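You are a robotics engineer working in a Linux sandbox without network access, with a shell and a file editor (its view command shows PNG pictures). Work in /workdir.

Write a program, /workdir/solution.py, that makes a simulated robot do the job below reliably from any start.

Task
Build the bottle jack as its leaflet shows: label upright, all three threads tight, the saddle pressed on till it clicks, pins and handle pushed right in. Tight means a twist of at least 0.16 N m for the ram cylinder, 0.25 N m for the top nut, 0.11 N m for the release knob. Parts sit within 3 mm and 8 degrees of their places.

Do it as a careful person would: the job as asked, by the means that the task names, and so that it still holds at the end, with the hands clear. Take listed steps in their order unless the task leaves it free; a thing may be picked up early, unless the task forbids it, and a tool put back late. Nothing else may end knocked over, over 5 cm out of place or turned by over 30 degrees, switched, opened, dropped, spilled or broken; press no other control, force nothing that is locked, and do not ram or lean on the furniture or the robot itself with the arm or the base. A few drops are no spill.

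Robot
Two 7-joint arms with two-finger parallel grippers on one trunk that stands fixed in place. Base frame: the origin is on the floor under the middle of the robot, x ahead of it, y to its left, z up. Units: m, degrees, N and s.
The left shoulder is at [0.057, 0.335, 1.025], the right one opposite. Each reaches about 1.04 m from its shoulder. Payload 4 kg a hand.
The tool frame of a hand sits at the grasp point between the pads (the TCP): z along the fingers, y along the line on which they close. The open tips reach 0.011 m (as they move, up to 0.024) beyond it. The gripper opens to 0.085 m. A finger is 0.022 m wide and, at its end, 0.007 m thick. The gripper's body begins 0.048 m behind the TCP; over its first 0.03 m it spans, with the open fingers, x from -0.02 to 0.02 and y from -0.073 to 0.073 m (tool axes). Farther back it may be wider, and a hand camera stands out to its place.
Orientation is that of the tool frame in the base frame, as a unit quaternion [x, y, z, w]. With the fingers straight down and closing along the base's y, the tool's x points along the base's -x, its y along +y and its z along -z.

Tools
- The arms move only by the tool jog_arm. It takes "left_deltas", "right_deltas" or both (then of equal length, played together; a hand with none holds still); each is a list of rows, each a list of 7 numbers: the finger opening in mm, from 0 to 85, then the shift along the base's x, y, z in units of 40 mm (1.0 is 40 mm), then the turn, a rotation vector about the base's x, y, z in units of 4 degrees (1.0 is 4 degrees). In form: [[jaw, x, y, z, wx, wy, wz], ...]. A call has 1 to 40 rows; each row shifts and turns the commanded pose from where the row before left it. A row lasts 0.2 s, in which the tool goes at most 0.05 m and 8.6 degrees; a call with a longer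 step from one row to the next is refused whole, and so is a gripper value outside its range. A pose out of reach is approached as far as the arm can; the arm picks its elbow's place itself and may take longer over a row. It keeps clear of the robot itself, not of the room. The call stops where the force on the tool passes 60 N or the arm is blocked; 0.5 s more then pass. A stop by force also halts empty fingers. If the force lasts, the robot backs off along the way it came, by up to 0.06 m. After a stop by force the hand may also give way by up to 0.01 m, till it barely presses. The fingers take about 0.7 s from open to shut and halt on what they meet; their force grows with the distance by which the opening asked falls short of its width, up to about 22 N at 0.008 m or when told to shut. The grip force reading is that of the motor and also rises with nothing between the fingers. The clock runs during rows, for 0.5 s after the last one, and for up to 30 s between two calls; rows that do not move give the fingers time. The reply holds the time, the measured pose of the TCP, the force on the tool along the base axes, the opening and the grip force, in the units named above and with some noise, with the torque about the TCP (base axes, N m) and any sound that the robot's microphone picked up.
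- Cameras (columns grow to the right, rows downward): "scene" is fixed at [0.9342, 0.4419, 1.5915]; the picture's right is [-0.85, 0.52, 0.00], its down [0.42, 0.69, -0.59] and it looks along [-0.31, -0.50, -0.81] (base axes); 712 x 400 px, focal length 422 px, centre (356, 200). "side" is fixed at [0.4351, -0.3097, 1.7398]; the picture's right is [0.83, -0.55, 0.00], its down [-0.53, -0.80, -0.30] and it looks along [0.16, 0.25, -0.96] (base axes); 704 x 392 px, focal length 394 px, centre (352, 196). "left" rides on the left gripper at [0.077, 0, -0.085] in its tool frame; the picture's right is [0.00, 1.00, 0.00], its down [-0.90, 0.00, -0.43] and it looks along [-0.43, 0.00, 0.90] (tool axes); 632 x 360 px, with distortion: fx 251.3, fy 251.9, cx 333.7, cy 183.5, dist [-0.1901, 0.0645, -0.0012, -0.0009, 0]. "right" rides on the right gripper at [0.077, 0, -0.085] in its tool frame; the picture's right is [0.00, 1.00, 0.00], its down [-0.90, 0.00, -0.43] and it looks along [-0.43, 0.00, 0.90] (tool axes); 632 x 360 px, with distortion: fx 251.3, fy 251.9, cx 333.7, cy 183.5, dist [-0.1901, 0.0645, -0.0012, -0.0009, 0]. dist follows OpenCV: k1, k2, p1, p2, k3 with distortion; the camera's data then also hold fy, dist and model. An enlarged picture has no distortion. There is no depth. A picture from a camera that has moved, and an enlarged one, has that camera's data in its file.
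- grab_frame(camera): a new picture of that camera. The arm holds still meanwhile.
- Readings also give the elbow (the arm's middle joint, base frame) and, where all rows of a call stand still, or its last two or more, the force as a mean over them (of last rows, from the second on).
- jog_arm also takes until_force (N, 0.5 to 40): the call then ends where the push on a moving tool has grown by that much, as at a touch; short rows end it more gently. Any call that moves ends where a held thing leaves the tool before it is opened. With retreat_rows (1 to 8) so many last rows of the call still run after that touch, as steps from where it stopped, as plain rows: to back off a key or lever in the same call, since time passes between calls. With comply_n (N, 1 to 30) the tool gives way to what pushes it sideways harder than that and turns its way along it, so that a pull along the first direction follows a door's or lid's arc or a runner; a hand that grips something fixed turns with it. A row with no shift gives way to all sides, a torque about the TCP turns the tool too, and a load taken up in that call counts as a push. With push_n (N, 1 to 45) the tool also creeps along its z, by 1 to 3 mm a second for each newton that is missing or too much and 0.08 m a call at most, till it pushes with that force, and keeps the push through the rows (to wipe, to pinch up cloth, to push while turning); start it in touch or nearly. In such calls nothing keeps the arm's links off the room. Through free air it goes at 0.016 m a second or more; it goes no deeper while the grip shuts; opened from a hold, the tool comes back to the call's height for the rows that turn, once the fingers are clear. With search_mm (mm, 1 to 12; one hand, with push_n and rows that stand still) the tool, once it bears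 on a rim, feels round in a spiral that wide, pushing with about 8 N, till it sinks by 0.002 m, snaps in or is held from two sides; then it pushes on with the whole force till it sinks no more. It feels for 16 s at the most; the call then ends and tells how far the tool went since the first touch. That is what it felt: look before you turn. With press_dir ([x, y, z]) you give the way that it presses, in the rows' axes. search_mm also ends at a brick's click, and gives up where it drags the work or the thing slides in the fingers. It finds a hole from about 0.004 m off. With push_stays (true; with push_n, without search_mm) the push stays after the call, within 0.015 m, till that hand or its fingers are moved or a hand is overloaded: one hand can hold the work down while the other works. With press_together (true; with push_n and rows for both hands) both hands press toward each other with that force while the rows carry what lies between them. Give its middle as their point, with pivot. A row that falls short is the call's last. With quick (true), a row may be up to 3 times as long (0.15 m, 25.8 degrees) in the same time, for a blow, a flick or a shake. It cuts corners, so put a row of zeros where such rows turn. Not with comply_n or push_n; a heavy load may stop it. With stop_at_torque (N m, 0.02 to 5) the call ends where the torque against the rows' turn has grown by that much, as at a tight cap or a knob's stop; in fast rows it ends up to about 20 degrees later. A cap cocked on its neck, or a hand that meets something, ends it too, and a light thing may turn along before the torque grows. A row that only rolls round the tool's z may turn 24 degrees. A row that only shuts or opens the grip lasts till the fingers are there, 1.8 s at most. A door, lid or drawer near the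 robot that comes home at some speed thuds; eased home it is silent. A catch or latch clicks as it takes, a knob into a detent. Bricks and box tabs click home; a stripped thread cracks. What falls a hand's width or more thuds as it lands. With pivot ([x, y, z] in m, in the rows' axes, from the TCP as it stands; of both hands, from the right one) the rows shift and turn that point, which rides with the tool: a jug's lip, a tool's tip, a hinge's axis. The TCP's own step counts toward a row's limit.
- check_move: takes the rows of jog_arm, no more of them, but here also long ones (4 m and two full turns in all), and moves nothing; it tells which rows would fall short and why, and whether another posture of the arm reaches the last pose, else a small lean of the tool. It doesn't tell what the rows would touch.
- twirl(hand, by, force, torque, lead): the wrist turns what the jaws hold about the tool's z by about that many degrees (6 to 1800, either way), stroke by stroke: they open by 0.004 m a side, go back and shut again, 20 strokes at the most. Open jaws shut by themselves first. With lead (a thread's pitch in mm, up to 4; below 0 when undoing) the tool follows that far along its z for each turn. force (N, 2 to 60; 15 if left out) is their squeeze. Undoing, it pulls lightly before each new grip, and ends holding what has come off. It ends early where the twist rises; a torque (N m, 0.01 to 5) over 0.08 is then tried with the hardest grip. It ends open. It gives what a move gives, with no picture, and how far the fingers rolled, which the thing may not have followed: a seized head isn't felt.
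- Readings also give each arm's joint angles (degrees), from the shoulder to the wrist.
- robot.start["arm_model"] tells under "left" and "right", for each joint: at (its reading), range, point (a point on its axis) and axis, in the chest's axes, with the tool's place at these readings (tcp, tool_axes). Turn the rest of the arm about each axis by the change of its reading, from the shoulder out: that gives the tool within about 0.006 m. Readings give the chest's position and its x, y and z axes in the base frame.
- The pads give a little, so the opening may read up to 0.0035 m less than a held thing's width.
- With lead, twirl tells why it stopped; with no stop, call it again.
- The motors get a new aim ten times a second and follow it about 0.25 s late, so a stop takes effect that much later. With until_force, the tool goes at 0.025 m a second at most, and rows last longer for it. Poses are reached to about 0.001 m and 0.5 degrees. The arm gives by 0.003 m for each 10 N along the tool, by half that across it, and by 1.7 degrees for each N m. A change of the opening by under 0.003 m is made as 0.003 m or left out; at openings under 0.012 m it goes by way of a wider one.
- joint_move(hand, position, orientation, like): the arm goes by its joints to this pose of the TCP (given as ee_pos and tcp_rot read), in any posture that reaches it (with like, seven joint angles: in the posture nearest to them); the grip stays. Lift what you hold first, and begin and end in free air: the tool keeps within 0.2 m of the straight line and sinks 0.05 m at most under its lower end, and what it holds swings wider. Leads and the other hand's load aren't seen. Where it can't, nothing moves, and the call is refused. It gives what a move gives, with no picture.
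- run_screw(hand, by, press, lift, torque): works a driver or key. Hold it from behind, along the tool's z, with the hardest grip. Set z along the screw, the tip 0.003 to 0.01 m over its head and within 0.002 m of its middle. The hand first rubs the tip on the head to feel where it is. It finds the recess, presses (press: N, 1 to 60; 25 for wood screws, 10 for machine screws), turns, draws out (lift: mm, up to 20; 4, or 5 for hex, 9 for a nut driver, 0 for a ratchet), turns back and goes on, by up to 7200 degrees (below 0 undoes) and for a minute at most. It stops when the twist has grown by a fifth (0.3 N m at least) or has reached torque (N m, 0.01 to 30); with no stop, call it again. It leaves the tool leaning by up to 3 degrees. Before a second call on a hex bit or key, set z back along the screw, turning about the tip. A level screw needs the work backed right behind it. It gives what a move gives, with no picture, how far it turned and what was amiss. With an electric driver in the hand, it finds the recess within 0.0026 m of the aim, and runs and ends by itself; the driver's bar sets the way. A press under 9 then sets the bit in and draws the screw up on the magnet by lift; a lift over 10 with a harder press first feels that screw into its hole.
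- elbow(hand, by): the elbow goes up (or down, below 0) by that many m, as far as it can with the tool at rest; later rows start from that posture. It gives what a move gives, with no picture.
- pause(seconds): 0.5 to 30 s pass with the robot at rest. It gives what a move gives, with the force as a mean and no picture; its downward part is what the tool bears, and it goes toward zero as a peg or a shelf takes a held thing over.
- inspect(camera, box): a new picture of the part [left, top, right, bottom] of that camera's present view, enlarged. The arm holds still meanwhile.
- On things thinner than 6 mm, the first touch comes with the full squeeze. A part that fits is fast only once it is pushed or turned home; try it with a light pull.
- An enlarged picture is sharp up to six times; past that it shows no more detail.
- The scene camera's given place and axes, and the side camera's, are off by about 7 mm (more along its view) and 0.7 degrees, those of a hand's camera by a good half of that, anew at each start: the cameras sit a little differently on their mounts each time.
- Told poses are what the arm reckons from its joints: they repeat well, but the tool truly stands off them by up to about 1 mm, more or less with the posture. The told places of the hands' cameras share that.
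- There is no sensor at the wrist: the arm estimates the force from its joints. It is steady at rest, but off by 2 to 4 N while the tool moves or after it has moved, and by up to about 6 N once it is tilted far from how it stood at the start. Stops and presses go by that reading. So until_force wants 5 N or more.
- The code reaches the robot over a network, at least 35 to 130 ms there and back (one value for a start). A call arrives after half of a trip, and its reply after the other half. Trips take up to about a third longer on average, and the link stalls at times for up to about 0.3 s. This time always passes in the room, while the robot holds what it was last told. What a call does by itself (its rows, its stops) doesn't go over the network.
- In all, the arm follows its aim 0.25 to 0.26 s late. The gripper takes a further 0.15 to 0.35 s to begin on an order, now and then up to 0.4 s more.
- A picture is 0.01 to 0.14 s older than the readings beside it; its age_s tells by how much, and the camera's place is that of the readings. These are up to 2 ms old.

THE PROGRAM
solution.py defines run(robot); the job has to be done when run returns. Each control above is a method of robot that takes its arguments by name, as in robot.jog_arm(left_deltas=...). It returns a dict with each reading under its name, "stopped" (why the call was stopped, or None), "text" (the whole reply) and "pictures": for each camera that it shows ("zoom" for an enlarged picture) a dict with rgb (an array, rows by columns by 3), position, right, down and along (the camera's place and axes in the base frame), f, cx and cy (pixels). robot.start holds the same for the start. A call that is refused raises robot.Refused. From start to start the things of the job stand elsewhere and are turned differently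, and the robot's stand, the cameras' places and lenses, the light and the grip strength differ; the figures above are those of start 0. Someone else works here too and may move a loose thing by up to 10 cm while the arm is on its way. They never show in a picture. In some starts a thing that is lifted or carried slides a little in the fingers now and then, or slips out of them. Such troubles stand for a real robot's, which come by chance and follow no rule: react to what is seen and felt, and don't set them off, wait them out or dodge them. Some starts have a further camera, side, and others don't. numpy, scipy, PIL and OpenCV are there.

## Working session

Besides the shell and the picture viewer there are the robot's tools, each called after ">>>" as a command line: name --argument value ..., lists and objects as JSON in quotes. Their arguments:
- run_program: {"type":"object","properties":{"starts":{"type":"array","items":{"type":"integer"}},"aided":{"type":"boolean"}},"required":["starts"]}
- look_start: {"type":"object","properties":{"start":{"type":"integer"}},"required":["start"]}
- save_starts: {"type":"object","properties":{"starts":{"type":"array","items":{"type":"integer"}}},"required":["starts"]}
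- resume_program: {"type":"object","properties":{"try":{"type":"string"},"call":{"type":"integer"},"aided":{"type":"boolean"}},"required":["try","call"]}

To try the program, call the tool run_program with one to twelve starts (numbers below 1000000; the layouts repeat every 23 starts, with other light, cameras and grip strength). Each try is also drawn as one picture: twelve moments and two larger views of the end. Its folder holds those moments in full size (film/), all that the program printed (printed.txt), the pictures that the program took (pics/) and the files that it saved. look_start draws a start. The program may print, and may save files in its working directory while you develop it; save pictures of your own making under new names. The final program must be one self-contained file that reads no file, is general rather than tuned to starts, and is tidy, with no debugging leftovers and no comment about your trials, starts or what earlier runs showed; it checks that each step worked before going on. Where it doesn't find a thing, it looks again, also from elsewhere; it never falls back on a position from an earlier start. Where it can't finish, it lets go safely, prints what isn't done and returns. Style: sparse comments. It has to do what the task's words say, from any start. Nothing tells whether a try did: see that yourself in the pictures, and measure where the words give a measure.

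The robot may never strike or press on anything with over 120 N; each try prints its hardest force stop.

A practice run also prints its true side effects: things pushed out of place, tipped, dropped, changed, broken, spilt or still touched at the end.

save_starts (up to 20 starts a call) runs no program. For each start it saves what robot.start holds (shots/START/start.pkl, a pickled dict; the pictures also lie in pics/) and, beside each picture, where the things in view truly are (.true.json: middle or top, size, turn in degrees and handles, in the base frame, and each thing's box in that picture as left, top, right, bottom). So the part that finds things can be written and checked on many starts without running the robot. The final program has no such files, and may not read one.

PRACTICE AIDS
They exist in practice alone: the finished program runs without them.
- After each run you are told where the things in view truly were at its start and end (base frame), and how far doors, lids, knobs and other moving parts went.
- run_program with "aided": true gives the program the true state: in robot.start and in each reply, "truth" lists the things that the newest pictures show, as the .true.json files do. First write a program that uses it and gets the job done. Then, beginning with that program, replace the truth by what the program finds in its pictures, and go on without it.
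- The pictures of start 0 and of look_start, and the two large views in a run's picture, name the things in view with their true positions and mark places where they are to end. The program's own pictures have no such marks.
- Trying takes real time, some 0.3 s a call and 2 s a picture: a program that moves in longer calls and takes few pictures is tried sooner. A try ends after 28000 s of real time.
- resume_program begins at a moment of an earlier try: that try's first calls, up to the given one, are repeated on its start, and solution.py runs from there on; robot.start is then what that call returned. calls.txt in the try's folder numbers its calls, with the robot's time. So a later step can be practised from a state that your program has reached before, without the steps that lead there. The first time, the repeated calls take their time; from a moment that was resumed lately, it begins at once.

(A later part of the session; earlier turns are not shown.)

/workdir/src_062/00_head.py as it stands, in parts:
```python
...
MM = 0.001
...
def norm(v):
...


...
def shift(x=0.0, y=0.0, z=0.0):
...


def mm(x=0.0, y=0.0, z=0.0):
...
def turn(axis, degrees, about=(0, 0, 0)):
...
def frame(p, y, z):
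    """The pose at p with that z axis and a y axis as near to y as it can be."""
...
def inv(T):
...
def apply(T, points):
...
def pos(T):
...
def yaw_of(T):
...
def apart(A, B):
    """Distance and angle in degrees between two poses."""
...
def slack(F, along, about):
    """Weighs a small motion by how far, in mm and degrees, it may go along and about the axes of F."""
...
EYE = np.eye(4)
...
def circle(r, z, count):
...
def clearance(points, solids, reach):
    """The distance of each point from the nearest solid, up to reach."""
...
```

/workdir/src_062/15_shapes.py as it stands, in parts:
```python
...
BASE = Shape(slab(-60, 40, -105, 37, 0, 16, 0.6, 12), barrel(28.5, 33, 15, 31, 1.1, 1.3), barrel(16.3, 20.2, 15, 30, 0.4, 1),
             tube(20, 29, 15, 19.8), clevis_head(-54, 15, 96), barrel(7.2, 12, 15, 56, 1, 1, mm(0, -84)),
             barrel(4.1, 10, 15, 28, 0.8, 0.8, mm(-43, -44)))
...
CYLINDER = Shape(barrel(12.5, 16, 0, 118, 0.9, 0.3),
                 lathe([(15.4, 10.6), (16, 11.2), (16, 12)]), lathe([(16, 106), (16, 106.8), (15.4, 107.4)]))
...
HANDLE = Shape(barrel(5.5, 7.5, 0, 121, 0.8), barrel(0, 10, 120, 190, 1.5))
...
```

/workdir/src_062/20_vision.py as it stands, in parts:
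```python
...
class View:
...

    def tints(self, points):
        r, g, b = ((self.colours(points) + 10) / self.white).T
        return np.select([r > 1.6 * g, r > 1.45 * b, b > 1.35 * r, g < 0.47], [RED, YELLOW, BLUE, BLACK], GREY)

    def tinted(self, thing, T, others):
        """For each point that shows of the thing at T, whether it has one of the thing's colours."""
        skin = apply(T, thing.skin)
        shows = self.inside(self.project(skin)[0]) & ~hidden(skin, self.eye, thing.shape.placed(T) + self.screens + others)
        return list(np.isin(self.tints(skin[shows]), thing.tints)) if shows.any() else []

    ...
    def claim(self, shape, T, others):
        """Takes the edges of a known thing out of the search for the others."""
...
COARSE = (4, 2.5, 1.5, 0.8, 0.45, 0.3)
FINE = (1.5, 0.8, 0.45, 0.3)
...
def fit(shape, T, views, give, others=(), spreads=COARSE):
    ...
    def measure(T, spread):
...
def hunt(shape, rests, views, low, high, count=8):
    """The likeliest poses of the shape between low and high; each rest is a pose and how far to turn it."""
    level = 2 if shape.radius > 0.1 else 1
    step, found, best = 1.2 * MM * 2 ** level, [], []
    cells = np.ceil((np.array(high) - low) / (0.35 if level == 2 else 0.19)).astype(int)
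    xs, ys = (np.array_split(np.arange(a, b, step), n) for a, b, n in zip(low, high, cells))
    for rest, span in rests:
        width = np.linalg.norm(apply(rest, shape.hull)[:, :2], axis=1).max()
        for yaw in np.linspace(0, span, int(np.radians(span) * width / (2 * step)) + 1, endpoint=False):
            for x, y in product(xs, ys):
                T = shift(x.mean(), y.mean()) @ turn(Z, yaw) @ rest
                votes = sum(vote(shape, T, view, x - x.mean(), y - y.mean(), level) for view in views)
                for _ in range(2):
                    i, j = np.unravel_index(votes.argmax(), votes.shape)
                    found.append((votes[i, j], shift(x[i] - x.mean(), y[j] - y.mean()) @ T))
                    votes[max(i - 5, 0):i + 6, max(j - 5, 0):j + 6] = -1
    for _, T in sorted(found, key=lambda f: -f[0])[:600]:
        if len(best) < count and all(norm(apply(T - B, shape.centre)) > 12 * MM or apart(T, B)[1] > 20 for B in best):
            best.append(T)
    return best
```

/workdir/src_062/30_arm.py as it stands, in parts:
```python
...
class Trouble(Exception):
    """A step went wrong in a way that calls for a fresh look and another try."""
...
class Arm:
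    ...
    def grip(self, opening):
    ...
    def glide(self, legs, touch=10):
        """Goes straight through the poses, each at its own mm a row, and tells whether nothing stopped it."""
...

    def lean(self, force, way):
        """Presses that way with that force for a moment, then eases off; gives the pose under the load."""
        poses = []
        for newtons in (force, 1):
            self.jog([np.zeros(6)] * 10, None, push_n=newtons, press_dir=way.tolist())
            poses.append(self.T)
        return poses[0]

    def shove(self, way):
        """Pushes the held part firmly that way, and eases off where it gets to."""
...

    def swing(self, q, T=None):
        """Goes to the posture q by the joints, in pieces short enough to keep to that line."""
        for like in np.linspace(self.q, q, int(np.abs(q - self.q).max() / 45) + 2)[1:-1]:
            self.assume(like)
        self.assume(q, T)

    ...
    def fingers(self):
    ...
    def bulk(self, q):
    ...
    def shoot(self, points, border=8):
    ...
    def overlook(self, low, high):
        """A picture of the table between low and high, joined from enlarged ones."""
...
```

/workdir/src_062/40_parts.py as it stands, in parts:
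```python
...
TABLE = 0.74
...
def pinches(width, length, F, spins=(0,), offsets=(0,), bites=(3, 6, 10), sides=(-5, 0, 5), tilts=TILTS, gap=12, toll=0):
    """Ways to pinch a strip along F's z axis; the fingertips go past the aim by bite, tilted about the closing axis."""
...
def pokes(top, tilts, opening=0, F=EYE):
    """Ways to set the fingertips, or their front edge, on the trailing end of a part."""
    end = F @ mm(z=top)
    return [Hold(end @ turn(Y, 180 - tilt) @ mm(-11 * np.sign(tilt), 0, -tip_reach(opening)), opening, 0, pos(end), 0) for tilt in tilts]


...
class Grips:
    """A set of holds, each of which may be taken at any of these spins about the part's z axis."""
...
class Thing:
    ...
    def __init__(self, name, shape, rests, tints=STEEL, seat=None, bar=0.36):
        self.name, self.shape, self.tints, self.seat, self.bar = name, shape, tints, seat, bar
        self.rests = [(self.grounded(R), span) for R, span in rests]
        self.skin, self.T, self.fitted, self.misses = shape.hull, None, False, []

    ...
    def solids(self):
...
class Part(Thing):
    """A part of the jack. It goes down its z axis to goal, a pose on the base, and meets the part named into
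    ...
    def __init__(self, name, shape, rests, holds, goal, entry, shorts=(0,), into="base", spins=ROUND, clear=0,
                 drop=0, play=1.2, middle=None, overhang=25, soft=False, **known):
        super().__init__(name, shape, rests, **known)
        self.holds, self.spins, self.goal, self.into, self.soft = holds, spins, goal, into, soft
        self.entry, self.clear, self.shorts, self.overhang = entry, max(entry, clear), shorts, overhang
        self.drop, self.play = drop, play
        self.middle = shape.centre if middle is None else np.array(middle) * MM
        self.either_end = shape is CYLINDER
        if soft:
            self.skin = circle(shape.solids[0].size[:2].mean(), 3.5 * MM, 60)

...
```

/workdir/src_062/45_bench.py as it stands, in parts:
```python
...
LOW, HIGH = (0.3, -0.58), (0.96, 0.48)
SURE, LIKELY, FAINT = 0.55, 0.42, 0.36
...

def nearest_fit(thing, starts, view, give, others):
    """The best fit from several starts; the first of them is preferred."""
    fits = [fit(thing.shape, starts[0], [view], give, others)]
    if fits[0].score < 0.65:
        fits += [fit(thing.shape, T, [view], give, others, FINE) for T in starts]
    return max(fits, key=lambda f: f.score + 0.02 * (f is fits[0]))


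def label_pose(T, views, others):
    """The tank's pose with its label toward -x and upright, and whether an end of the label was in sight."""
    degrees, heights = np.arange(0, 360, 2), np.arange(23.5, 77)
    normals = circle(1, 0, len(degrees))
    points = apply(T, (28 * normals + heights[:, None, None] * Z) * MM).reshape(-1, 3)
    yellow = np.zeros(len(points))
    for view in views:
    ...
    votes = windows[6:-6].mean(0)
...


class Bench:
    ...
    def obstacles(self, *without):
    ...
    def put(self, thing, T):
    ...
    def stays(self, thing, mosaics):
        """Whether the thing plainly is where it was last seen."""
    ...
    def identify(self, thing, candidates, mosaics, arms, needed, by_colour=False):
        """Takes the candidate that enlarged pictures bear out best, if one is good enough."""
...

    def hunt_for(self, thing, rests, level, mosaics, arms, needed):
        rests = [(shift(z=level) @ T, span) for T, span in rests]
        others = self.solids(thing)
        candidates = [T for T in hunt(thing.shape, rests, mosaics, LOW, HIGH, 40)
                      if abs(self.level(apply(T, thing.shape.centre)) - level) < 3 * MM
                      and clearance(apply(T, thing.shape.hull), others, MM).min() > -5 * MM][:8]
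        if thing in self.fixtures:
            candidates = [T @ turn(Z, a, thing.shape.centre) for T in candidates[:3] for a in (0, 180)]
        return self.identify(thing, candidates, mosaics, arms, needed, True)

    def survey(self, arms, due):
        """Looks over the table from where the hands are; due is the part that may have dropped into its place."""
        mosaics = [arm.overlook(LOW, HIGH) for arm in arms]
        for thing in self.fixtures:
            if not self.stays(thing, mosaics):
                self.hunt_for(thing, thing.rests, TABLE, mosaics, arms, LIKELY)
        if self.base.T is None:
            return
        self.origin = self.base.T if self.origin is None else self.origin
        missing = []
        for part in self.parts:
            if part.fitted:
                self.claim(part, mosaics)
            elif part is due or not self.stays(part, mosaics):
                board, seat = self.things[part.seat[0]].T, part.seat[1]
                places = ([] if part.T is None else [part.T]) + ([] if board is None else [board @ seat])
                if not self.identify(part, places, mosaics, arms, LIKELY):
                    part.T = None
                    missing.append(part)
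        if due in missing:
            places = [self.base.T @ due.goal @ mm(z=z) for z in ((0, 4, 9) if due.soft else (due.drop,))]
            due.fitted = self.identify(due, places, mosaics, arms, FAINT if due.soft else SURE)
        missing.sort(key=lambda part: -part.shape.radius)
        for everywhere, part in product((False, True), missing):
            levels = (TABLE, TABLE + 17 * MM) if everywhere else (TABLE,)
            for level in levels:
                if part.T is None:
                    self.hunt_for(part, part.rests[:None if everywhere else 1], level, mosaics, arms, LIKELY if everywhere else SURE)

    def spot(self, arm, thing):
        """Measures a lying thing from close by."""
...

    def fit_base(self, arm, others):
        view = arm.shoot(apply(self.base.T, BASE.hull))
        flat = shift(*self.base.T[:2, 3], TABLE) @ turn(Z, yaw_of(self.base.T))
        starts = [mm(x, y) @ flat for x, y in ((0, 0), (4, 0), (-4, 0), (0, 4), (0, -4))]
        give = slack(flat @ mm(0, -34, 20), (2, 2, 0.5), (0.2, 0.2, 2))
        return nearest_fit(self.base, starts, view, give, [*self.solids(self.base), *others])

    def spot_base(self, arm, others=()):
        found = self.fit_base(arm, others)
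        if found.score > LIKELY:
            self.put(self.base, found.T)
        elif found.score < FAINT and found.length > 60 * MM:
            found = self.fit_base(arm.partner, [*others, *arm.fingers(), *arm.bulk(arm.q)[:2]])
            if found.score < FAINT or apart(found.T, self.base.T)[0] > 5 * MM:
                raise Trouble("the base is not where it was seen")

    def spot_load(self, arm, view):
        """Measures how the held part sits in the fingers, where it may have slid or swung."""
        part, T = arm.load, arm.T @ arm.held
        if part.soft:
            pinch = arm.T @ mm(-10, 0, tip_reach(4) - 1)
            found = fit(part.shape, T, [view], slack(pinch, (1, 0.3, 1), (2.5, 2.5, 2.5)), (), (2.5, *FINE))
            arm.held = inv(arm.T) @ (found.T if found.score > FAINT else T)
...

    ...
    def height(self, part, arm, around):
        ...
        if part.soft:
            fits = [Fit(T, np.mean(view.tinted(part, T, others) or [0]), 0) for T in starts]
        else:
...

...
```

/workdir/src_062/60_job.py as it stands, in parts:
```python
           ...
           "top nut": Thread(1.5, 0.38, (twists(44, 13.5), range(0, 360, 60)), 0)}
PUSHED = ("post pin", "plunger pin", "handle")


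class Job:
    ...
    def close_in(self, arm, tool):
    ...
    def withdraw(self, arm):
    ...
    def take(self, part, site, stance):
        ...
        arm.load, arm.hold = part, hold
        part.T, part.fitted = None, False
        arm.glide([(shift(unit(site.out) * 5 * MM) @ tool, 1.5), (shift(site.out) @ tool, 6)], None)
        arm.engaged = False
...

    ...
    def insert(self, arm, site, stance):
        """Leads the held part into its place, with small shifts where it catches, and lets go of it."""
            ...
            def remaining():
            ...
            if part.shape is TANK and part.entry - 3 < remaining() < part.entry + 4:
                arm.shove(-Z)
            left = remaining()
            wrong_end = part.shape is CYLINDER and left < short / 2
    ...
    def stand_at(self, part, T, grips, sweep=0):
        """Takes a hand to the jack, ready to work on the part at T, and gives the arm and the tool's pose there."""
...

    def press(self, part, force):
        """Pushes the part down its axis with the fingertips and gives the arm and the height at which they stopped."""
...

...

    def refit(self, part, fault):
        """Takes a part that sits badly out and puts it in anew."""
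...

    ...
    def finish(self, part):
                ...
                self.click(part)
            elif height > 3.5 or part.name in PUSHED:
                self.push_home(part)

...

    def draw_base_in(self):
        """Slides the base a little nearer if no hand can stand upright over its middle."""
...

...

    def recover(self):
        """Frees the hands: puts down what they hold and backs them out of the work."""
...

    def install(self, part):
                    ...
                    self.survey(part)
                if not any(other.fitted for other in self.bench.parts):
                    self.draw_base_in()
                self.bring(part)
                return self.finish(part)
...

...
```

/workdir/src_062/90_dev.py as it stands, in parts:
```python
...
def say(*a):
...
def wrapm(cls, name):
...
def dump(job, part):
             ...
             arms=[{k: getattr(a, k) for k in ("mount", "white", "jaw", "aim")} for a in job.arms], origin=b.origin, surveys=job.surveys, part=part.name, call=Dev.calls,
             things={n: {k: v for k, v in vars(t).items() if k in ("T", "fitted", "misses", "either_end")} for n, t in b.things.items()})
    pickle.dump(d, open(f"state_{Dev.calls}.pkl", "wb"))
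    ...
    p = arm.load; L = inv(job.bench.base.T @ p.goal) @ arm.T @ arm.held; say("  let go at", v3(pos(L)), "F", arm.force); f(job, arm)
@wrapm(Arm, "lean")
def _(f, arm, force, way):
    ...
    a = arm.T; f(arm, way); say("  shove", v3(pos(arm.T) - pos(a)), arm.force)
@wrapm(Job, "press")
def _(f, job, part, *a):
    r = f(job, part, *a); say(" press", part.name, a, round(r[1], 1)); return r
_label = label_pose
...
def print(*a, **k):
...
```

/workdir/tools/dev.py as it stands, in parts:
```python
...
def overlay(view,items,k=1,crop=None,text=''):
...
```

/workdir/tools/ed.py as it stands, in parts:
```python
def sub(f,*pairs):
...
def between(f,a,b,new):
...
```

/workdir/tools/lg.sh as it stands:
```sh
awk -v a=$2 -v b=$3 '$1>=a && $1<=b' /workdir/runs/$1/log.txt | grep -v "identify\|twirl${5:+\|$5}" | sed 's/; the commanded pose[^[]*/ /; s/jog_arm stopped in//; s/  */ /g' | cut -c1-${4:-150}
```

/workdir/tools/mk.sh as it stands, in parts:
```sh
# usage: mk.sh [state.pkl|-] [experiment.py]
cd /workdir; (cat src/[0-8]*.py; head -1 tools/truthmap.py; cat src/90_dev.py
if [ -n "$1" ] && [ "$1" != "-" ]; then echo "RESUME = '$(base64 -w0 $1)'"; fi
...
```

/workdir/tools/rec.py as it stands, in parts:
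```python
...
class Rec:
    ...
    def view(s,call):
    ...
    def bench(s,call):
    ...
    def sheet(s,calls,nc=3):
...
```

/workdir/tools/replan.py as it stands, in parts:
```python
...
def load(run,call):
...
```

View /tmp/m.png

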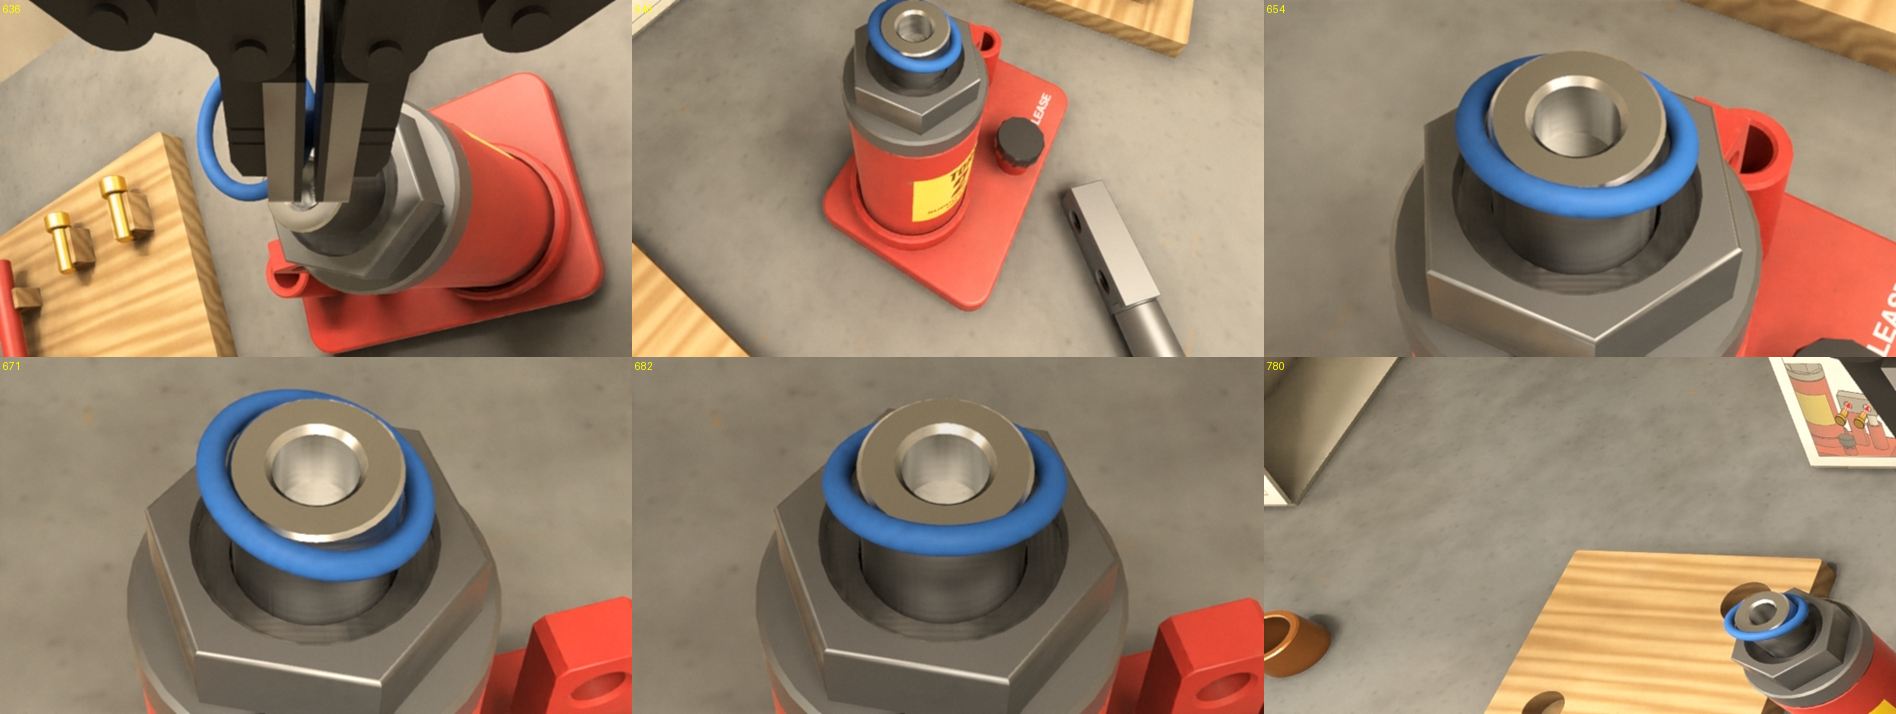

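```bash
cd /workdir && export OMP_NUM_THREADS=1 OPENBLAS_NUM_THREADS=1 && grep -n "def press" -A22 src_057/60_job.py | tail -12; grep -h -B2 " shove\| press O-ring\| press saddle" runs/057_*/log.txt runs/062_start1[02]/log.txt runs/06[01]*/log.txt runs/059*/log.txt | sed 's/; the commanded pose[^[]*/ /; s/jog_arm stopped in//; s/  */ /g' | grep -v "^--\|base" | cut -c1-140 | head -60; cat > /tmp/a.py <<'E'
import sys; sys.path.insert(0,'/workdir/tools')
from rec import *
R=Rec('062_start7'); ims=[]
for c in (78,84,85,143,144,215):
    c=min(R.by,key=lambda k:abs(k-c)); v=R.view(c); b=R.bench(c); ims.append(overlay(v,[(BASE,b.base.T)],text=str(c)))
sheet(ims,3)
E
python3 /tmp/a.py; grep "identify base" runs/062_start7/log.txt
```

```text
273-        line = part.T if part.shape is HANDLE else frame(pos(place), part.T[:3, 1], axis)
274-        arm, tool = self.stand_at(part, shift(axis * above * MM - axis * (axis @ (pos(line) - pos(place)))) @ line, grips)
275-        self.close_in(arm, tool)
276-        arm.glide([(shift(-axis * (above + beyond) * MM) @ tool, 1)], force)
277-        reached, heard = above + axis @ (pos(arm.T) - pos(tool)) / MM, arm.text
278-        arm.move(tool, 4)
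279-        self.withdraw(arm)
280-        return arm, reached, heard
281-
282-    def click(self, part):
283-        for force in (20, 30, 40):
284-            arm, _, heard = self.press(part, force, 12)
 209 448 row 25 (left hand): touch [] [[-1.0, 3.2, -0.3]]
 211 452 press O-ring (6, 2.5) 2.3
 460 1099 height saddle 0.8 s0.76/0.78x3 e[-0.4 0.1 0. ] y-25 t0
 477 1140 press saddle (20, 12) 0.8
 483 1152 press saddle (30, 12) 0.8
 489 1164 press saddle (40, 12) 0.9
 520 1193 height saddle 1.6 s0.55/0.55x3 e[2.5 0.2 0.4] y-25 t0
 534 1234 press saddle (20, 12) 1.6
 553 1286 press saddle (30, 12) 1.0
 559 1298 press saddle (40, 12) 0.8
 590 1326 height saddle 1.5 s0.67/0.67x3 e[1.9 0.5 0.4] y-25 t0
 610 1384 press saddle (20, 12) 1.7
 616 1396 press saddle (30, 12) 1.5
 622 1407 press saddle (40, 12) 1.7
 658 1450 height saddle 1.8 s0.79/0.79x3 e[1. 0.2 0.7] y-26 t0
 678 1508 press saddle (20, 12) 1.8
 693 1544 press saddle (30, 12) 0.9
 699 1556 press saddle (40, 12) 0.8
 729 1582 height saddle 1.9 s0.74/0.75x3 e[0.8 0.4 0.9] y-26 t0
 743 1620 press saddle (20, 12) 1.8
 763 1673 press saddle (30, 12) 0.7
 769 1685 press saddle (40, 12) 0.7
 196 422 row 12 (right hand): touch [] [[-2.3, 1.0, 3.0]]
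 198 425 press O-ring (6, 2.5) 13.8
 248 509 row 24 (left hand): touch [] [[-0.3, -0.2, 3.5]]
 250 513 press O-ring (6, 2.5) 3.2
 943 1948 jog_arm ['heard: snap'] [[-3.8, -2.4, 17.2]]
 945 1952 press saddle (20, 12) 0.4
 445 1072 jog_arm ['heard: snap'] [[-1.2, 0.4, -1.9]]
 446 1074 press saddle (20, 12) 1.3
 452 1086 press saddle (30, 12) 1.7
 458 1098 press saddle (40, 12) 1.7
 494 1143 height saddle 1.4 s0.58/0.58x3 e[0.2 0.4 0.4] y-136 t0
 508 1184 press saddle (20, 12) 1.6
 523 1222 press saddle (30, 12) 1.8
 530 1235 press saddle (40, 12) 1.7
 566 1280 height saddle 1.7 s0.64/0.64x3 e[0.4 0.5 0.6] y-136 t0
 585 1338 press saddle (20, 12) 1.7
 592 1352 press saddle (30, 12) 1.7
 599 1366 press saddle (40, 12) 1.7
 635 1407 height saddle 1.8 s0.61/0.61x3 e[0.2 0.1 0.7] y-136 t0
 649 1449 press saddle (20, 12) 1.7
 663 1486 press saddle (30, 12) 1.6
 669 1498 press saddle (40, 12) 1.6
 705 1544 height saddle 1.6 s0.66/0.66x3 e[0.3 0.4 0.5] y-136 t0
 719 1585 press saddle (20, 12) 1.7
 734 1624 press saddle (30, 12) 1.7
 741 1637 press saddle (40, 12) 1.7
 777 1682 height saddle 1.2 s0.63/0.63x3 e[0.5 0.6 0.1] y-136 t0
 791 1723 press saddle (20, 12) 1.4
 806 1762 press saddle (30, 12) 1.8
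 812 1774 press saddle (40, 12) 1.6
 588 1371 jog_arm ['heard: snap'] [[-1.4, -0.6, 17.9]]
 590 1374 press saddle (20, 12) 0.3
 474 1114 jog_arm ['heard: snap'] [[-5.9, -0.4, 12.1]]
 476 1117 press saddle (20, 12) 0.2
 207 448 row 25 (left hand): touch [] [[-1.2, 1.5, 0.1]]
 209 452 press O-ring (6, 2.5) 3.9
 218 473 row 23 (left hand): touch [] [[0.1, 0.2, 0.5]]
 220 476 press O-ring (6, 2.5) 3.9
  36    18  identify base True rough [0.7, 0.26, 0.24, 0.22] zoom [] [689.8 -89.9 788. ] yaw 0 
 115   134  identify base False rough [0.18, 0.14, 0.1, 0.05] zoom [] 
 185   235  identify base False rough [0.15, 0.09, 0.08, 0.06] zoom [] 
 252   337  identify base False rough [0.17, 0.17, 0.09, 0.04] zoom [] 
 323   440  identify base False rough [0.17, 0.17, 0.07, 0.04] zoom [] 
 409   574  identify base False rough [0.14, 0.1, 0.08, 0.05] zoom [] 
```

View /tmp/m.png

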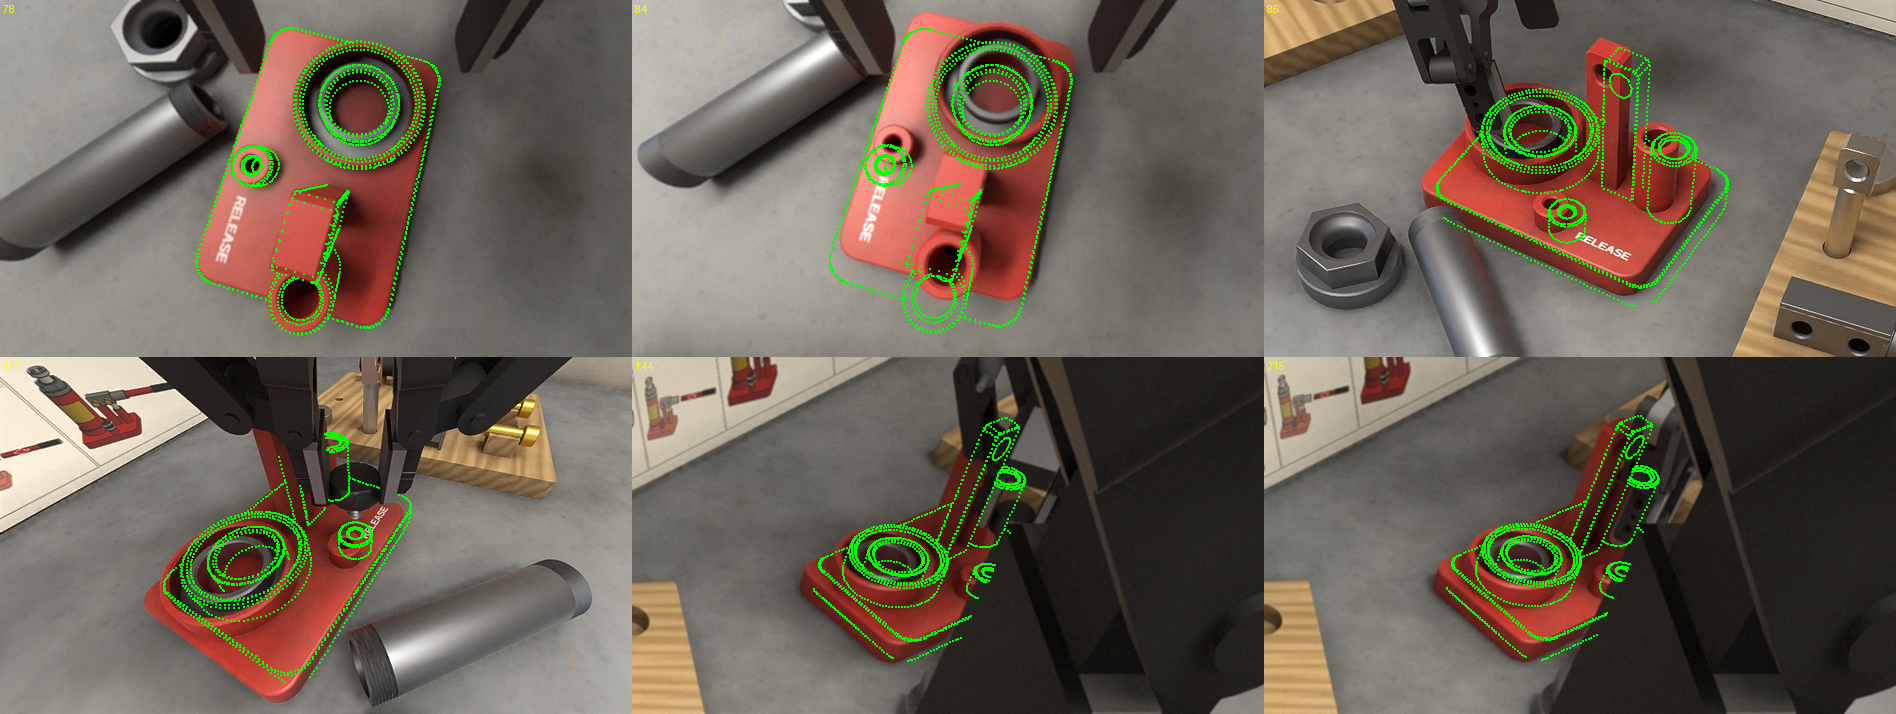

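```bash
cd /workdir && cat tools/ed.py src/10_hand.py | head -110; cat exp/t3.py; ls runs/057_start8/*.pkl | tr '\n' ' '
```

```text
def sub(f,*pairs):
    p='/workdir/src/'+f; s=open(p).read()
    for a,b in zip(pairs[::2],pairs[1::2]):
        assert s.count(a)==1,(f,s.count(a),a[:80]); s=s.replace(a,b)
    open(p,'w').write(s)
def between(f,a,b,new):
    p='/workdir/src/'+f; s=open(p).read(); assert s.count(a)==1,(f,s.count(a),a)
    i=s.index(a); j=s.index(b,i+1) if b else len(s); open(p,'w').write(s[:i]+new+s[j:])

# ---------------------------------------------------------------- the gripper

MOUNT = frame([0.077, 0, -0.0845], [-0.9026, 0, -0.4305], [-0.4305, 0, 0.9026])


def tip_reach(opening):
    """How far the fingertips stand beyond the TCP at that opening, in mm."""
    return np.sqrt(57.5 ** 2 - (opening / 2 - 5.7) ** 2) - 34


def link(a, b, thick, wide):
    a, b = np.array([0, *a]), np.array([0, *b])
    return block(-thick, thick, -wide, wide, -thick / 2, norm(b - a) + thick / 2, frame(a * MM, X, b - a))


@lru_cache(None)
def gripper(opening):
    """Pads and the rest of the hand as solids in the tool frame; the opening is in whole mm."""
    y, tip = opening / 2, tip_reach(opening)
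    knuckle = np.array([y + 7.5, tip - 44.5])
    swing = np.arctan2(37, 44) - np.arctan2(knuckle[0] - 13.2, knuckle[1] + 77.5)
    crank = np.array([30.6, -83.5]) + 31.8 * np.array([np.cos(swing - 0.13), np.sin(swing - 0.13)])
    pads = [block(-11, 11, y, y + 7.5, tip - 37.5, tip)]
    body = [block(-8, 8, y + 7, y + 13, tip - 40, tip - 9),
            block(-13.5, 13.5, y + 1, y + 29, tip - 56, tip - 38),
            link((13.2, -77.5), knuckle, 6, 19.5),
            link(crank, knuckle + (18, -6.5), 6, 14),
            link((30.6, -83.5), crank, 7, 10)]
    pads, body = ([s.moved(turn(Z, a)) for s in side for a in (0, 180)] for side in (pads, body))
    body += [block(-30, 30, -38, 38, -100, -64), tube(0, 43, -220, -88),
             block(30, 100, -24, 24, -128, -72), block(0, 85, -48, 48, -205, -140)]
    return pads, body


@lru_cache(None)
def hand_points(opening, coarse):
    """Points over the hand, each with the room that it needs."""
    pads, body = gripper(opening)
    groups = [(pads + [body[0], body[5]], 4, 0.8), (body[1:5] + body[6:10], 8, 3), (body[10:], 14, 8)]
    return np.concatenate([np.c_[p, np.full(len(p), margin * MM)] for solids, spacing, margin in groups
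                           for p in (s.surface(spacing * MM * (2 if coarse else 1)) for s in solids)])


@lru_cache(None)
def hand_corners(opening):
    """The corners of the pads, the knuckles and the camera, with the room that each needs over the table."""
    pads, body = gripper(opening)
    groups = [(pads, 1.7), ([body[1], body[3], body[6], body[8]], 8), (body[-2:], 15)]
    signs = np.array(list(product((-1, 1), repeat=3)))
    return np.concatenate([np.c_[apply(s.T, signs * s.size), np.full(8, floor * MM)] for solids, floor in groups for s in solids])


def pad_faces(opening):
    """The edges of the pads' light side faces, which the hand's camera always sees."""
    y, tip = opening / 2, tip_reach(opening)
    lines = [((y + 1.5, tip - 36), (y + 1.5, tip - 4)), ((y + 6.6, tip - 36), (y + 6.6, tip - 13)),
             ((y + 2, tip - 37), (y + 6.1, tip - 37))]
    lines = np.array([[(11, side * y, z) for y, z in line] for line in lines for side in (-1, 1)]) * MM
    at = np.linspace(lines[:, 0], lines[:, 1], 12)
    span = np.broadcast_to(lines[:, 1] - lines[:, 0], at.shape).reshape(-1, 3)
    return Edges(at.reshape(-1, 3), unit(span), np.sqrt(np.linalg.norm(span, axis=1) * 0.03) / 12)


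def pad_patches(opening):
    """Points on those light faces, and points on the dark fingers round them."""
    y, tip = opening / 2, tip_reach(opening)
    light = [(a, b) for a in (2.4, 5.7) for b in (16, 23, 30, 35.8)]
    dark = [(7.8, 18), (7.8, 24), (7.8, 30), (0.4, 20), (0.4, 30), (4, 38.6)]
    return [np.array([(11, side * (y + a), tip - b) for a, b in patch for side in (-1, 1)]) * MM for patch in (light, dark)]
def EXPERIMENT(job):
    for part in job.bench.parts[:4]: job.install(part)
runs/057_start8/rec.pkl runs/057_start8/state_106.pkl runs/057_start8/state_14.pkl runs/057_start8/state_173.pkl runs/057_start8/state_194.pkl runs/057_start8/state_209.pkl runs/057_start8/state_253.pkl runs/057_start8/state_352.pkl runs/057_start8/state_444.pkl runs/057_start8/state_545.pkl runs/057_start8/state_68.pkl 
```

```bash
cd /workdir && cat > /tmp/e.py <<'E'
import sys; sys.path.insert(0,'tools')
from ed import *
between('30_arm.py','    def lean(self','    def swing(self','''    def bear(self, way, force, depth=np.inf):
        """Presses that way, harder and harder but not sideways, till it clicks or that force or depth is reached.
        Then it eases off and tells how many mm the tool went."""
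        aim, start, rest, lead = self.aim, pos(self.T), self.force, np.zeros(3)
        self.clicked, gone, push = False, np.zeros(3), np.zeros(3)
        for _ in range(24):
            aside = gone + 0.3 * push
            lead += way * np.clip((force - way @ push) / 3, 1.5, 4) - 0.6 * (aside - way * (way @ aside))
            self.move(shift(lead * MM) @ aim, 1.5)
            gone, push = (pos(self.T) - start) / MM, rest - self.force
            if self.stop or self.clicked or way @ gone > depth or way @ push > force:
                break
        self.move(shift(way * (way @ gone) * MM) @ aim, 4)
        return way @ gone

''')
sub('40_parts.py','opening, 0, pos(end), 0) for tilt in tilts]','opening, 0, pos(end),\n                 abs(tilt) / 5 if opening else 0) for tilt in tilts]',
 'self.skin, self.T, self.fitted, self.misses = shape.hull, None, False, []','self.skin, self.T, self.fitted, self.misses, self.doubted = shape.hull, None, False, [], False')
sub('20_vision.py','def tints(self, points):','def tints(self, points, black=0.75):','g < 0.47]','g < black]',
 'def tinted(self, thing, T, others):','def tinted(self, thing, T, others, black=0.75):','self.tints(skin[shows])','self.tints(skin[shows], black)')
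between('45_bench.py','def nearest_fit','def label_pose','''def nearest_fit(thing, starts, view, give, others, further=()):
    """The best fit from several starts; the first of them is preferred, the further ones are a last resort."""
    best = fit(thing.shape, starts[0], [view], give, others)
    for poses, spreads, enough, margin in ((starts, FINE, 0.65, 0.02), (further, COARSE, SURE, 0.12)):
        if best.score < enough:
            fits = [fit(thing.shape, T, [view], give, others, spreads) for T in poses]
            best = max([best, *fits], key=lambda f: f.score + margin * (f is best))
    return best


''')
between('45_bench.py','    def hunt_for','    def spot(self','''    def hunt_for(self, thing, rests, level, mosaics, arms, needed):
        found = hunt(thing.shape, [(shift(z=level) @ T, span) for T, span in rests], mosaics, LOW, HIGH, 40)
        if thing in self.fixtures:
            candidates = [T @ turn(Z, a, thing.shape.centre) for T in found[:3] for a in (0, 180)]
        else:
            candidates = [T for T in found if abs(self.level(apply(T, thing.shape.centre)) - level) < 3 * MM
                          and clearance(apply(T, thing.shape.hull), self.solids(thing), MM).min() > -5 * MM][:8]
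        return self.identify(thing, candidates, mosaics, arms, needed, True)

    def survey(self, arms, due):
        """Looks over the table from where the hands are; due is the part that may have dropped into its place."""
        mosaics = [arm.overlook(LOW, HIGH) for arm in arms]
        for thing in self.fixtures:
            if not self.stays(thing, mosaics):
                self.hunt_for(thing, thing.rests, TABLE, mosaics, arms, LIKELY)
        if self.base.T is None:
            return
        self.origin = self.base.T if self.origin is None else self.origin
        missing = []
        for part in self.parts:
            if part.fitted:
                self.claim(part, mosaics)
            elif part is due or not self.stays(part, mosaics):
                board, seat = self.things[part.seat[0]].T, part.seat[1]
                places = ([] if part.T is None else [part.T]) + ([] if board is None else [board @ seat])
                if not self.identify(part, places, mosaics, arms, LIKELY):
                    part.T = None
                    missing.append(part)
        place = self.base.T @ due.goal
        if due.T is None and due.offered and not due.soft:
            due.fitted = self.identify(due, [place @ mm(z=due.drop)], mosaics, arms, SURE)
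        missing.sort(key=lambda part: -part.shape.radius)
        for everywhere, part in product((False, True), missing):
            levels = (TABLE, TABLE + 17 * MM) if everywhere else (TABLE,)
            for level in levels:
                if part.T is None:
                    self.hunt_for(part, part.rests[:None if everywhere else 1], level, mosaics, arms, LIKELY if everywhere else SURE)
        if due.T is None and due.offered and due.soft:
            due.T, due.doubted = place, True
            due.fitted = any(self.height(due, arm, range(0, 17, 4)) is not None for arm in arms)
            due.T = due.T if due.fitted else None

''')
between('45_bench.py','    def fit_base','    def spot_load','''    def fit_base(self, arm, others):
        view = arm.shoot(apply(self.base.T, BASE.hull))
        flat = shift(*self.base.T[:2, 3], TABLE) @ turn(Z, yaw_of(self.base.T))
        starts = [shift(way) @ flat for way in (0 * Z, *circle(4 * MM, 0, 4))]
        further = [shift(way) @ flat for way in (*circle(10 * MM, 0, 6), *circle(20 * MM, 0, 10))]
        give = slack(flat @ mm(0, -34, 20), (2, 2, 0.5), (0.2, 0.2, 2))
        return nearest_fit(self.base, starts, view, give, [*self.solids(self.base), *others], further)

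    def spot_base(self, arm, others=()):
        """Measures the base anew; where this hand sees little of it, the other one has to see it in its place."""
        found = self.fit_base(arm, others)
        if found.score > LIKELY:
            moved = apart(found.T, self.base.T)[0] > 8 * MM
            self.put(self.base, found.T)
            if moved:
                self.spot_base(arm, others)
        elif found.length > 60 * MM:
            found = self.fit_base(arm.partner, [*others, *arm.fingers(), *arm.bulk(arm.q)[:2]])
            if found.score < FAINT or apart(found.T, self.base.T)[0] > 5 * MM:
                raise Trouble("the base is not where it was seen")

''')
sub('45_bench.py','np.mean(view.tinted(part, T, others) or [0]), 0)','np.mean(view.tinted(part, T, others, 0.75 if part.doubted else 0.5) or [0]), 0)')
sub('40_parts.py','        self.either_end = shape is CYLINDER\n','        self.either_end, self.offered, self.doubted = shape is CYLINDER, False, False\n',
 'self.skin, self.T, self.fitted, self.misses, self.doubted = shape.hull, None, False, [], False','self.skin, self.T, self.fitted, self.misses = shape.hull, None, False, []')
sub('60_job.py','PUSHED = ("post pin", "plunger pin", "handle")\n','''Push = namedtuple("Push", "forces floor opening sweep tilts", defaults=(1.8, 0, 0, (0, 15, -15, 30, -30)))
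LEVEL_PUSH = Push((0, 10, 14), tilts=(45, 60, 75))
PUSHES = {"O-ring": Push((25, 35, 40), 8.5, 48), "wiper ring": Push((12, 20, 28), 1.8, 28, 90), "saddle": Push((48, 48), -np.inf),
          "post pin": LEVEL_PUSH, "plunger pin": LEVEL_PUSH, "handle": LEVEL_PUSH}
''','''                arm.shove(-Z)
            left''','''                arm.bear(-Z, 28, remaining() - 1)
            left''','''            arm.shove(-Z)
            arm.grip(68)''','''            arm.bear(-Z, 28)
            arm.grip(68)''','elif height > 3.5 or part.name in PUSHED:','elif height > 3.5 or part.name in PUSHES:',
 '''        part.T, part.fitted = None, False
        arm.glide(''','''        part.T, part.fitted, part.offered = None, False, True
        arm.glide(''')
between('60_job.py','    def press(self','    def refit','''    def press(self, part, push, force):
        """Pushes the part down its axis with the fingertips and gives the arm and the height at which they stopped."""
        top, place = part.shape.at[:, 2].max() / MM, self.bench.base.T @ part.goal
        axis, above = place[:3, 2], max((inv(place) @ part.T)[2, 3] / MM, part.soft * part.shorts[0]) + 6
        line = part.T if part.shape is HANDLE else frame(pos(place), part.T[:3, 1], axis)
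        start = shift(axis * above * MM - axis * (axis @ (pos(line) - pos(place)))) @ line
        arm, tool = self.stand_at(part, start, Grips(pokes(top, push.tilts, push.opening)), push.sweep)
        self.close_in(arm, tool)
        for over in (tool @ turn(Z, a) for a in sorted({0, push.sweep})):
            arm.move(over)
            arm.move(shift(-axis * (above + 2.5) * MM) @ over, 1, 6)
            reached = above + axis @ (pos(arm.T) - pos(tool)) / MM
            if force and reached > push.floor:
                reached -= arm.bear(-axis, force, reached - push.floor)
            arm.move(over, 4)
        self.withdraw(arm)
        return arm, reached

    def click(self, part):
        push = PUSHES[part.name]
        for force in push.forces:
            arm, reached = self.press(part, push, force)
            if arm.clicked:
                break
        if min(reached, self.measure(part, arm, (0, 4))) > 2:
            self.refit(part, "did not click")

    def push_home(self, part):
        push = PUSHES.get(part.name, Push((0, 12, 20)))
        for force in push.forces:
            arm, reached = self.press(part, push, force)
            height = self.measure(part, arm, range(0, 17 if part.soft else 9, 4))
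            if (height if push is LEVEL_PUSH else reached) < push.floor + 0.2:
                return
        self.refit(part, "does not go right in")

''')
between('60_job.py','    def draw_base_in','    def recover','''    def beyond_reach(self, T):
        """By how much the jack's axis is too far away for a hand to stand upright over it."""
        return min(norm((pos(T) - arm.linkage.shoulder)[:2]) for arm in self.arms) - 0.686

    def draw_base_in(self):
        bench, base = self.bench, self.bench.base
        others, hull = bench.obstacles(base), apply(base.T, BASE.hull[::2])
        ways = pos(bench.origin) - pos(base.T) + np.array(list(product(range(-40, 1, 4), range(-40, 41, 4), [0]))) * MM
        ways = [way for way in ways * (1, 1, 0) if apart(shift(way) @ base.T, bench.origin)[0] < 0.042]
        way = max(ways, key=lambda way: clearance(np.r_[hull + way, hull + way / 2], others, 0.012).min() - norm(way) / 8
                  - 5 * max(self.beyond_reach(shift(way) @ base.T) + 3 * MM, 0))
        holds = pinches(66, 12, mm(z=24), bites=(3, 5), sides=(0,), tilts=range(-30, 31, 15))
        arm, tool = self.stand_at(Part("base", BASE, [], None, EYE, 0, middle=(0, 0, 24)), base.T, Grips(holds))
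        self.close_in(arm, tool)
        arm.grip(0)
        start = pos(arm.T)
        for _ in range(4):
            arm.move(shift((start + way - pos(arm.T)) * (1, 1, 0)) @ arm.aim, 3)
        bench.put(base, shift((pos(arm.T) - start) * (1, 1, 0)) @ base.T)
        arm.move(shift((pos(arm.T) - start) * (1, 1, 0)) @ tool, 3)
        arm.grip(78)
        self.withdraw(arm)
        bench.spot_base(arm)

''')
sub('60_job.py','''                if not any(other.fitted for other in self.bench.parts):
                    self.draw_base_in()
''','''                for _ in range(2):
                    if self.beyond_reach(self.bench.base.T) > 0 and not any(other.fitted for other in self.bench.parts):
                        self.draw_base_in()
''')
between('90_dev.py','@wrapm(Arm, "lean")','@wrapm(Job, "press")','''@wrapm(Arm, "bear")
def _(f, arm, way, force, *k):
    a = arm.T; trace = []; mv = arm.move; F0 = arm.force
    def move(*x): r = mv(*x); trace.append(f"{np.round((pos(arm.T) - pos(a)) * 1000, 1).tolist()}{np.round(arm.force - F0).astype(int).tolist()}".replace(", ", " ")); return r
    arm.move = move
    try: return f(arm, way, force, *k)
    finally: del arm.move; say("  bear", force, np.round(k, 1), len(trace), "click" * arm.clicked, *trace[::-1][:2][::-1]); say("   trace", *trace)
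''')
sub('90_dev.py','say(" press", part.name, a, round','say(" press", part.name, a[1], round','("T", "fitted", "misses", "either_end")','("T", "fitted", "misses", "either_end", "offered", "doubted")')
E
python3 /tmp/e.py && grep -n "PUSHED\|shove\|\.lean(" src/*.py; sed -i 's/identify\\|twirl/identify\\|twirl\\|  trace/' tools/lg.sh; sh tools/mk.sh runs/057_start8/state_194.pkl exp/t3.py
```

```text
2148 solution.py
```

```bash
cd /workdir && export OMP_NUM_THREADS=1 && cat tools/replan.py; cat > /tmp/a.py <<'E'
import sys; sys.path.insert(0,'/workdir/tools')
from replan import *
job=load('062_start12',639)
job=job[0] if isinstance(job,tuple) else job
for a in job.arms: print(a.linkage.hand,a.linkage.shoulder,a.linkage.upper,a.linkage.lower)
print(job.beyond_reach(job.bench.base.T))
E
python3 /tmp/a.py
```

```text
import sys; sys.path.insert(0,'tools')
from fake import *
def load(run,call):
    d=pickle.load(open(f'runs/{run}/state_{call}.pkl','rb')); R=Fake(0); R.start.update(d['start']); job=R.job=Job(R); R.width=0
    job.bench.origin=d['origin']
    for n,v in d['things'].items(): vars(job.bench.things[n]).update(v)
    for a,v in zip(job.arms,d['arms']):
        vars(a).update(v); P,s=a.linkage.postures([a.aim]); a.q=P[s.argmin(),0]; a.T=a.aim; R.set(a,a.T,a.q)
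    return R,job,job.bench.things[d['part']]
if __name__=='__main__':
    np.set_printoptions(suppress=True,linewidth=200)
    R,job,part=load(sys.argv[1],int(sys.argv[2])); m=job.plan(part); arm=m.pick.arm
    Bench.spot=lambda *a:None; R.width=m.pick.hold.width
    jm=R.joint_move
    def j(hand,position,orientation,like):
        if hand==arm.name: print(np.round(like),np.round(position,3),np.round(Rotation.from_quat(orientation).as_matrix()[:,2],2),np.round(Rotation.from_quat(orientation).as_matrix()[:,0],2))
        return jm(hand,position,orientation,like)
    R.joint_move=j; job.take(part,m.start,m.pick); print('taken',arm.q.round(),pos(arm.T).round(3)); job.travel(arm,m.place.postures[:,-1],m.place.look); print(arm.linkage.range.T)Traceback (most recent call last):
  File "/tmp/a.py", line 5, in <module>
    for a in job.arms: print(a.linkage.hand,a.linkage.shoulder,a.linkage.upper,a.linkage.lower)
             ^^^^^^^^
AttributeError: 'Fake' object has no attribute 'arms'. Did you mean: 'arm'?
```

>>> resume_program --try "057_start8" --call 194 --aided true

```text
start 8: the program ran to its end; ended at 1103 s after 351 calls; force stops 0; side effects: none; picture: runs/063_start8/film.png
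truly, at the start (base frame, m): tank o-ring middle [0.465, 0.191, 0.769], turned -96.0 degrees; oil tank middle [0.696, -0.006, 0.79], turned -179.0 degrees; jack ram middle [0.575, 0.276, 0.82], turned -96.0 degrees; wiper ring middle [0.487, 0.284, 0.769], turned -96.0 degrees; pump plunger middle [0.6, -0.177, 0.786], turned -88.0 degrees; pump lever middle [0.407, -0.05, 0.753], turned -65.0 degrees; clevis pin middle [0.479, -0.185, 0.775], turned -88.0 degrees; clevis pin middle [0.481, -0.243, 0.775], turned -88.0 degrees; jack handle middle [0.566, -0.309, 0.778], turned 2.0 degrees; ram cylinder middle [0.647, 0.382, 0.756], turned -12.0 degrees; top nut middle [0.557, 0.185, 0.771], turned -96.0 degrees; jack saddle middle [0.623, -0.107, 0.75], turned -88.0 degrees; release knob middle [0.68, -0.077, 0.753], turned -46.0 degrees; jack parts board middle [0.564, -0.244, 0.759], turned -88.0 degrees; jack base middle [0.589, 0.01, 0.788], turned -90.0 degrees; paste tin middle [0.559, 0.476, 0.749], turned -90.0 degrees
truly, at the end (base frame, m): tank o-ring middle [0.599, 0.045, 0.762], turned 149.0 degrees; oil tank middle [0.597, 0.046, 0.814], turned -91.0 degrees; jack ram middle [0.575, 0.276, 0.82], turned -97.0 degrees; wiper ring middle [0.488, 0.284, 0.769], turned -97.0 degrees; pump plunger middle [0.6, -0.177, 0.786], turned -88.0 degrees; pump lever middle [0.407, -0.05, 0.753], turned -65.0 degrees; clevis pin middle [0.479, -0.185, 0.775], turned -88.0 degrees; clevis pin middle [0.481, -0.243, 0.775], turned -88.0 degrees; jack handle middle [0.566, -0.309, 0.778], turned 2.0 degrees; ram cylinder middle [0.599, 0.045, 0.815], turned 47.0 degrees; top nut middle [0.557, 0.185, 0.771], turned -97.0 degrees; jack saddle middle [0.623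, -0.107, 0.75], turned -88.0 degrees; release knob middle [0.556, 0.0, 0.771], turned -94.0 degrees; jack base middle [0.589, 0.011, 0.788], turned -90.0 degrees; jack parts board middle [0.564, -0.244, 0.759], turned -88.0 degrees; jack parts board middle [0.561, 0.225, 0.755], turned -97.0 degrees
truly, parts that move: seal kit box inner wall turns from 90 (shut) to 0 (open) degrees: -0 at the start, -0 to -0 on the way, -0 at the end; seal kit box left front ear turns from 90 (shut) to 0 (open) degrees: -0 at the start, -0 to -0 on the way, -0 at the end
322 oil tank: the oil tank is not where it was seen
done 3 calls 543 clock 1102 real 718
```

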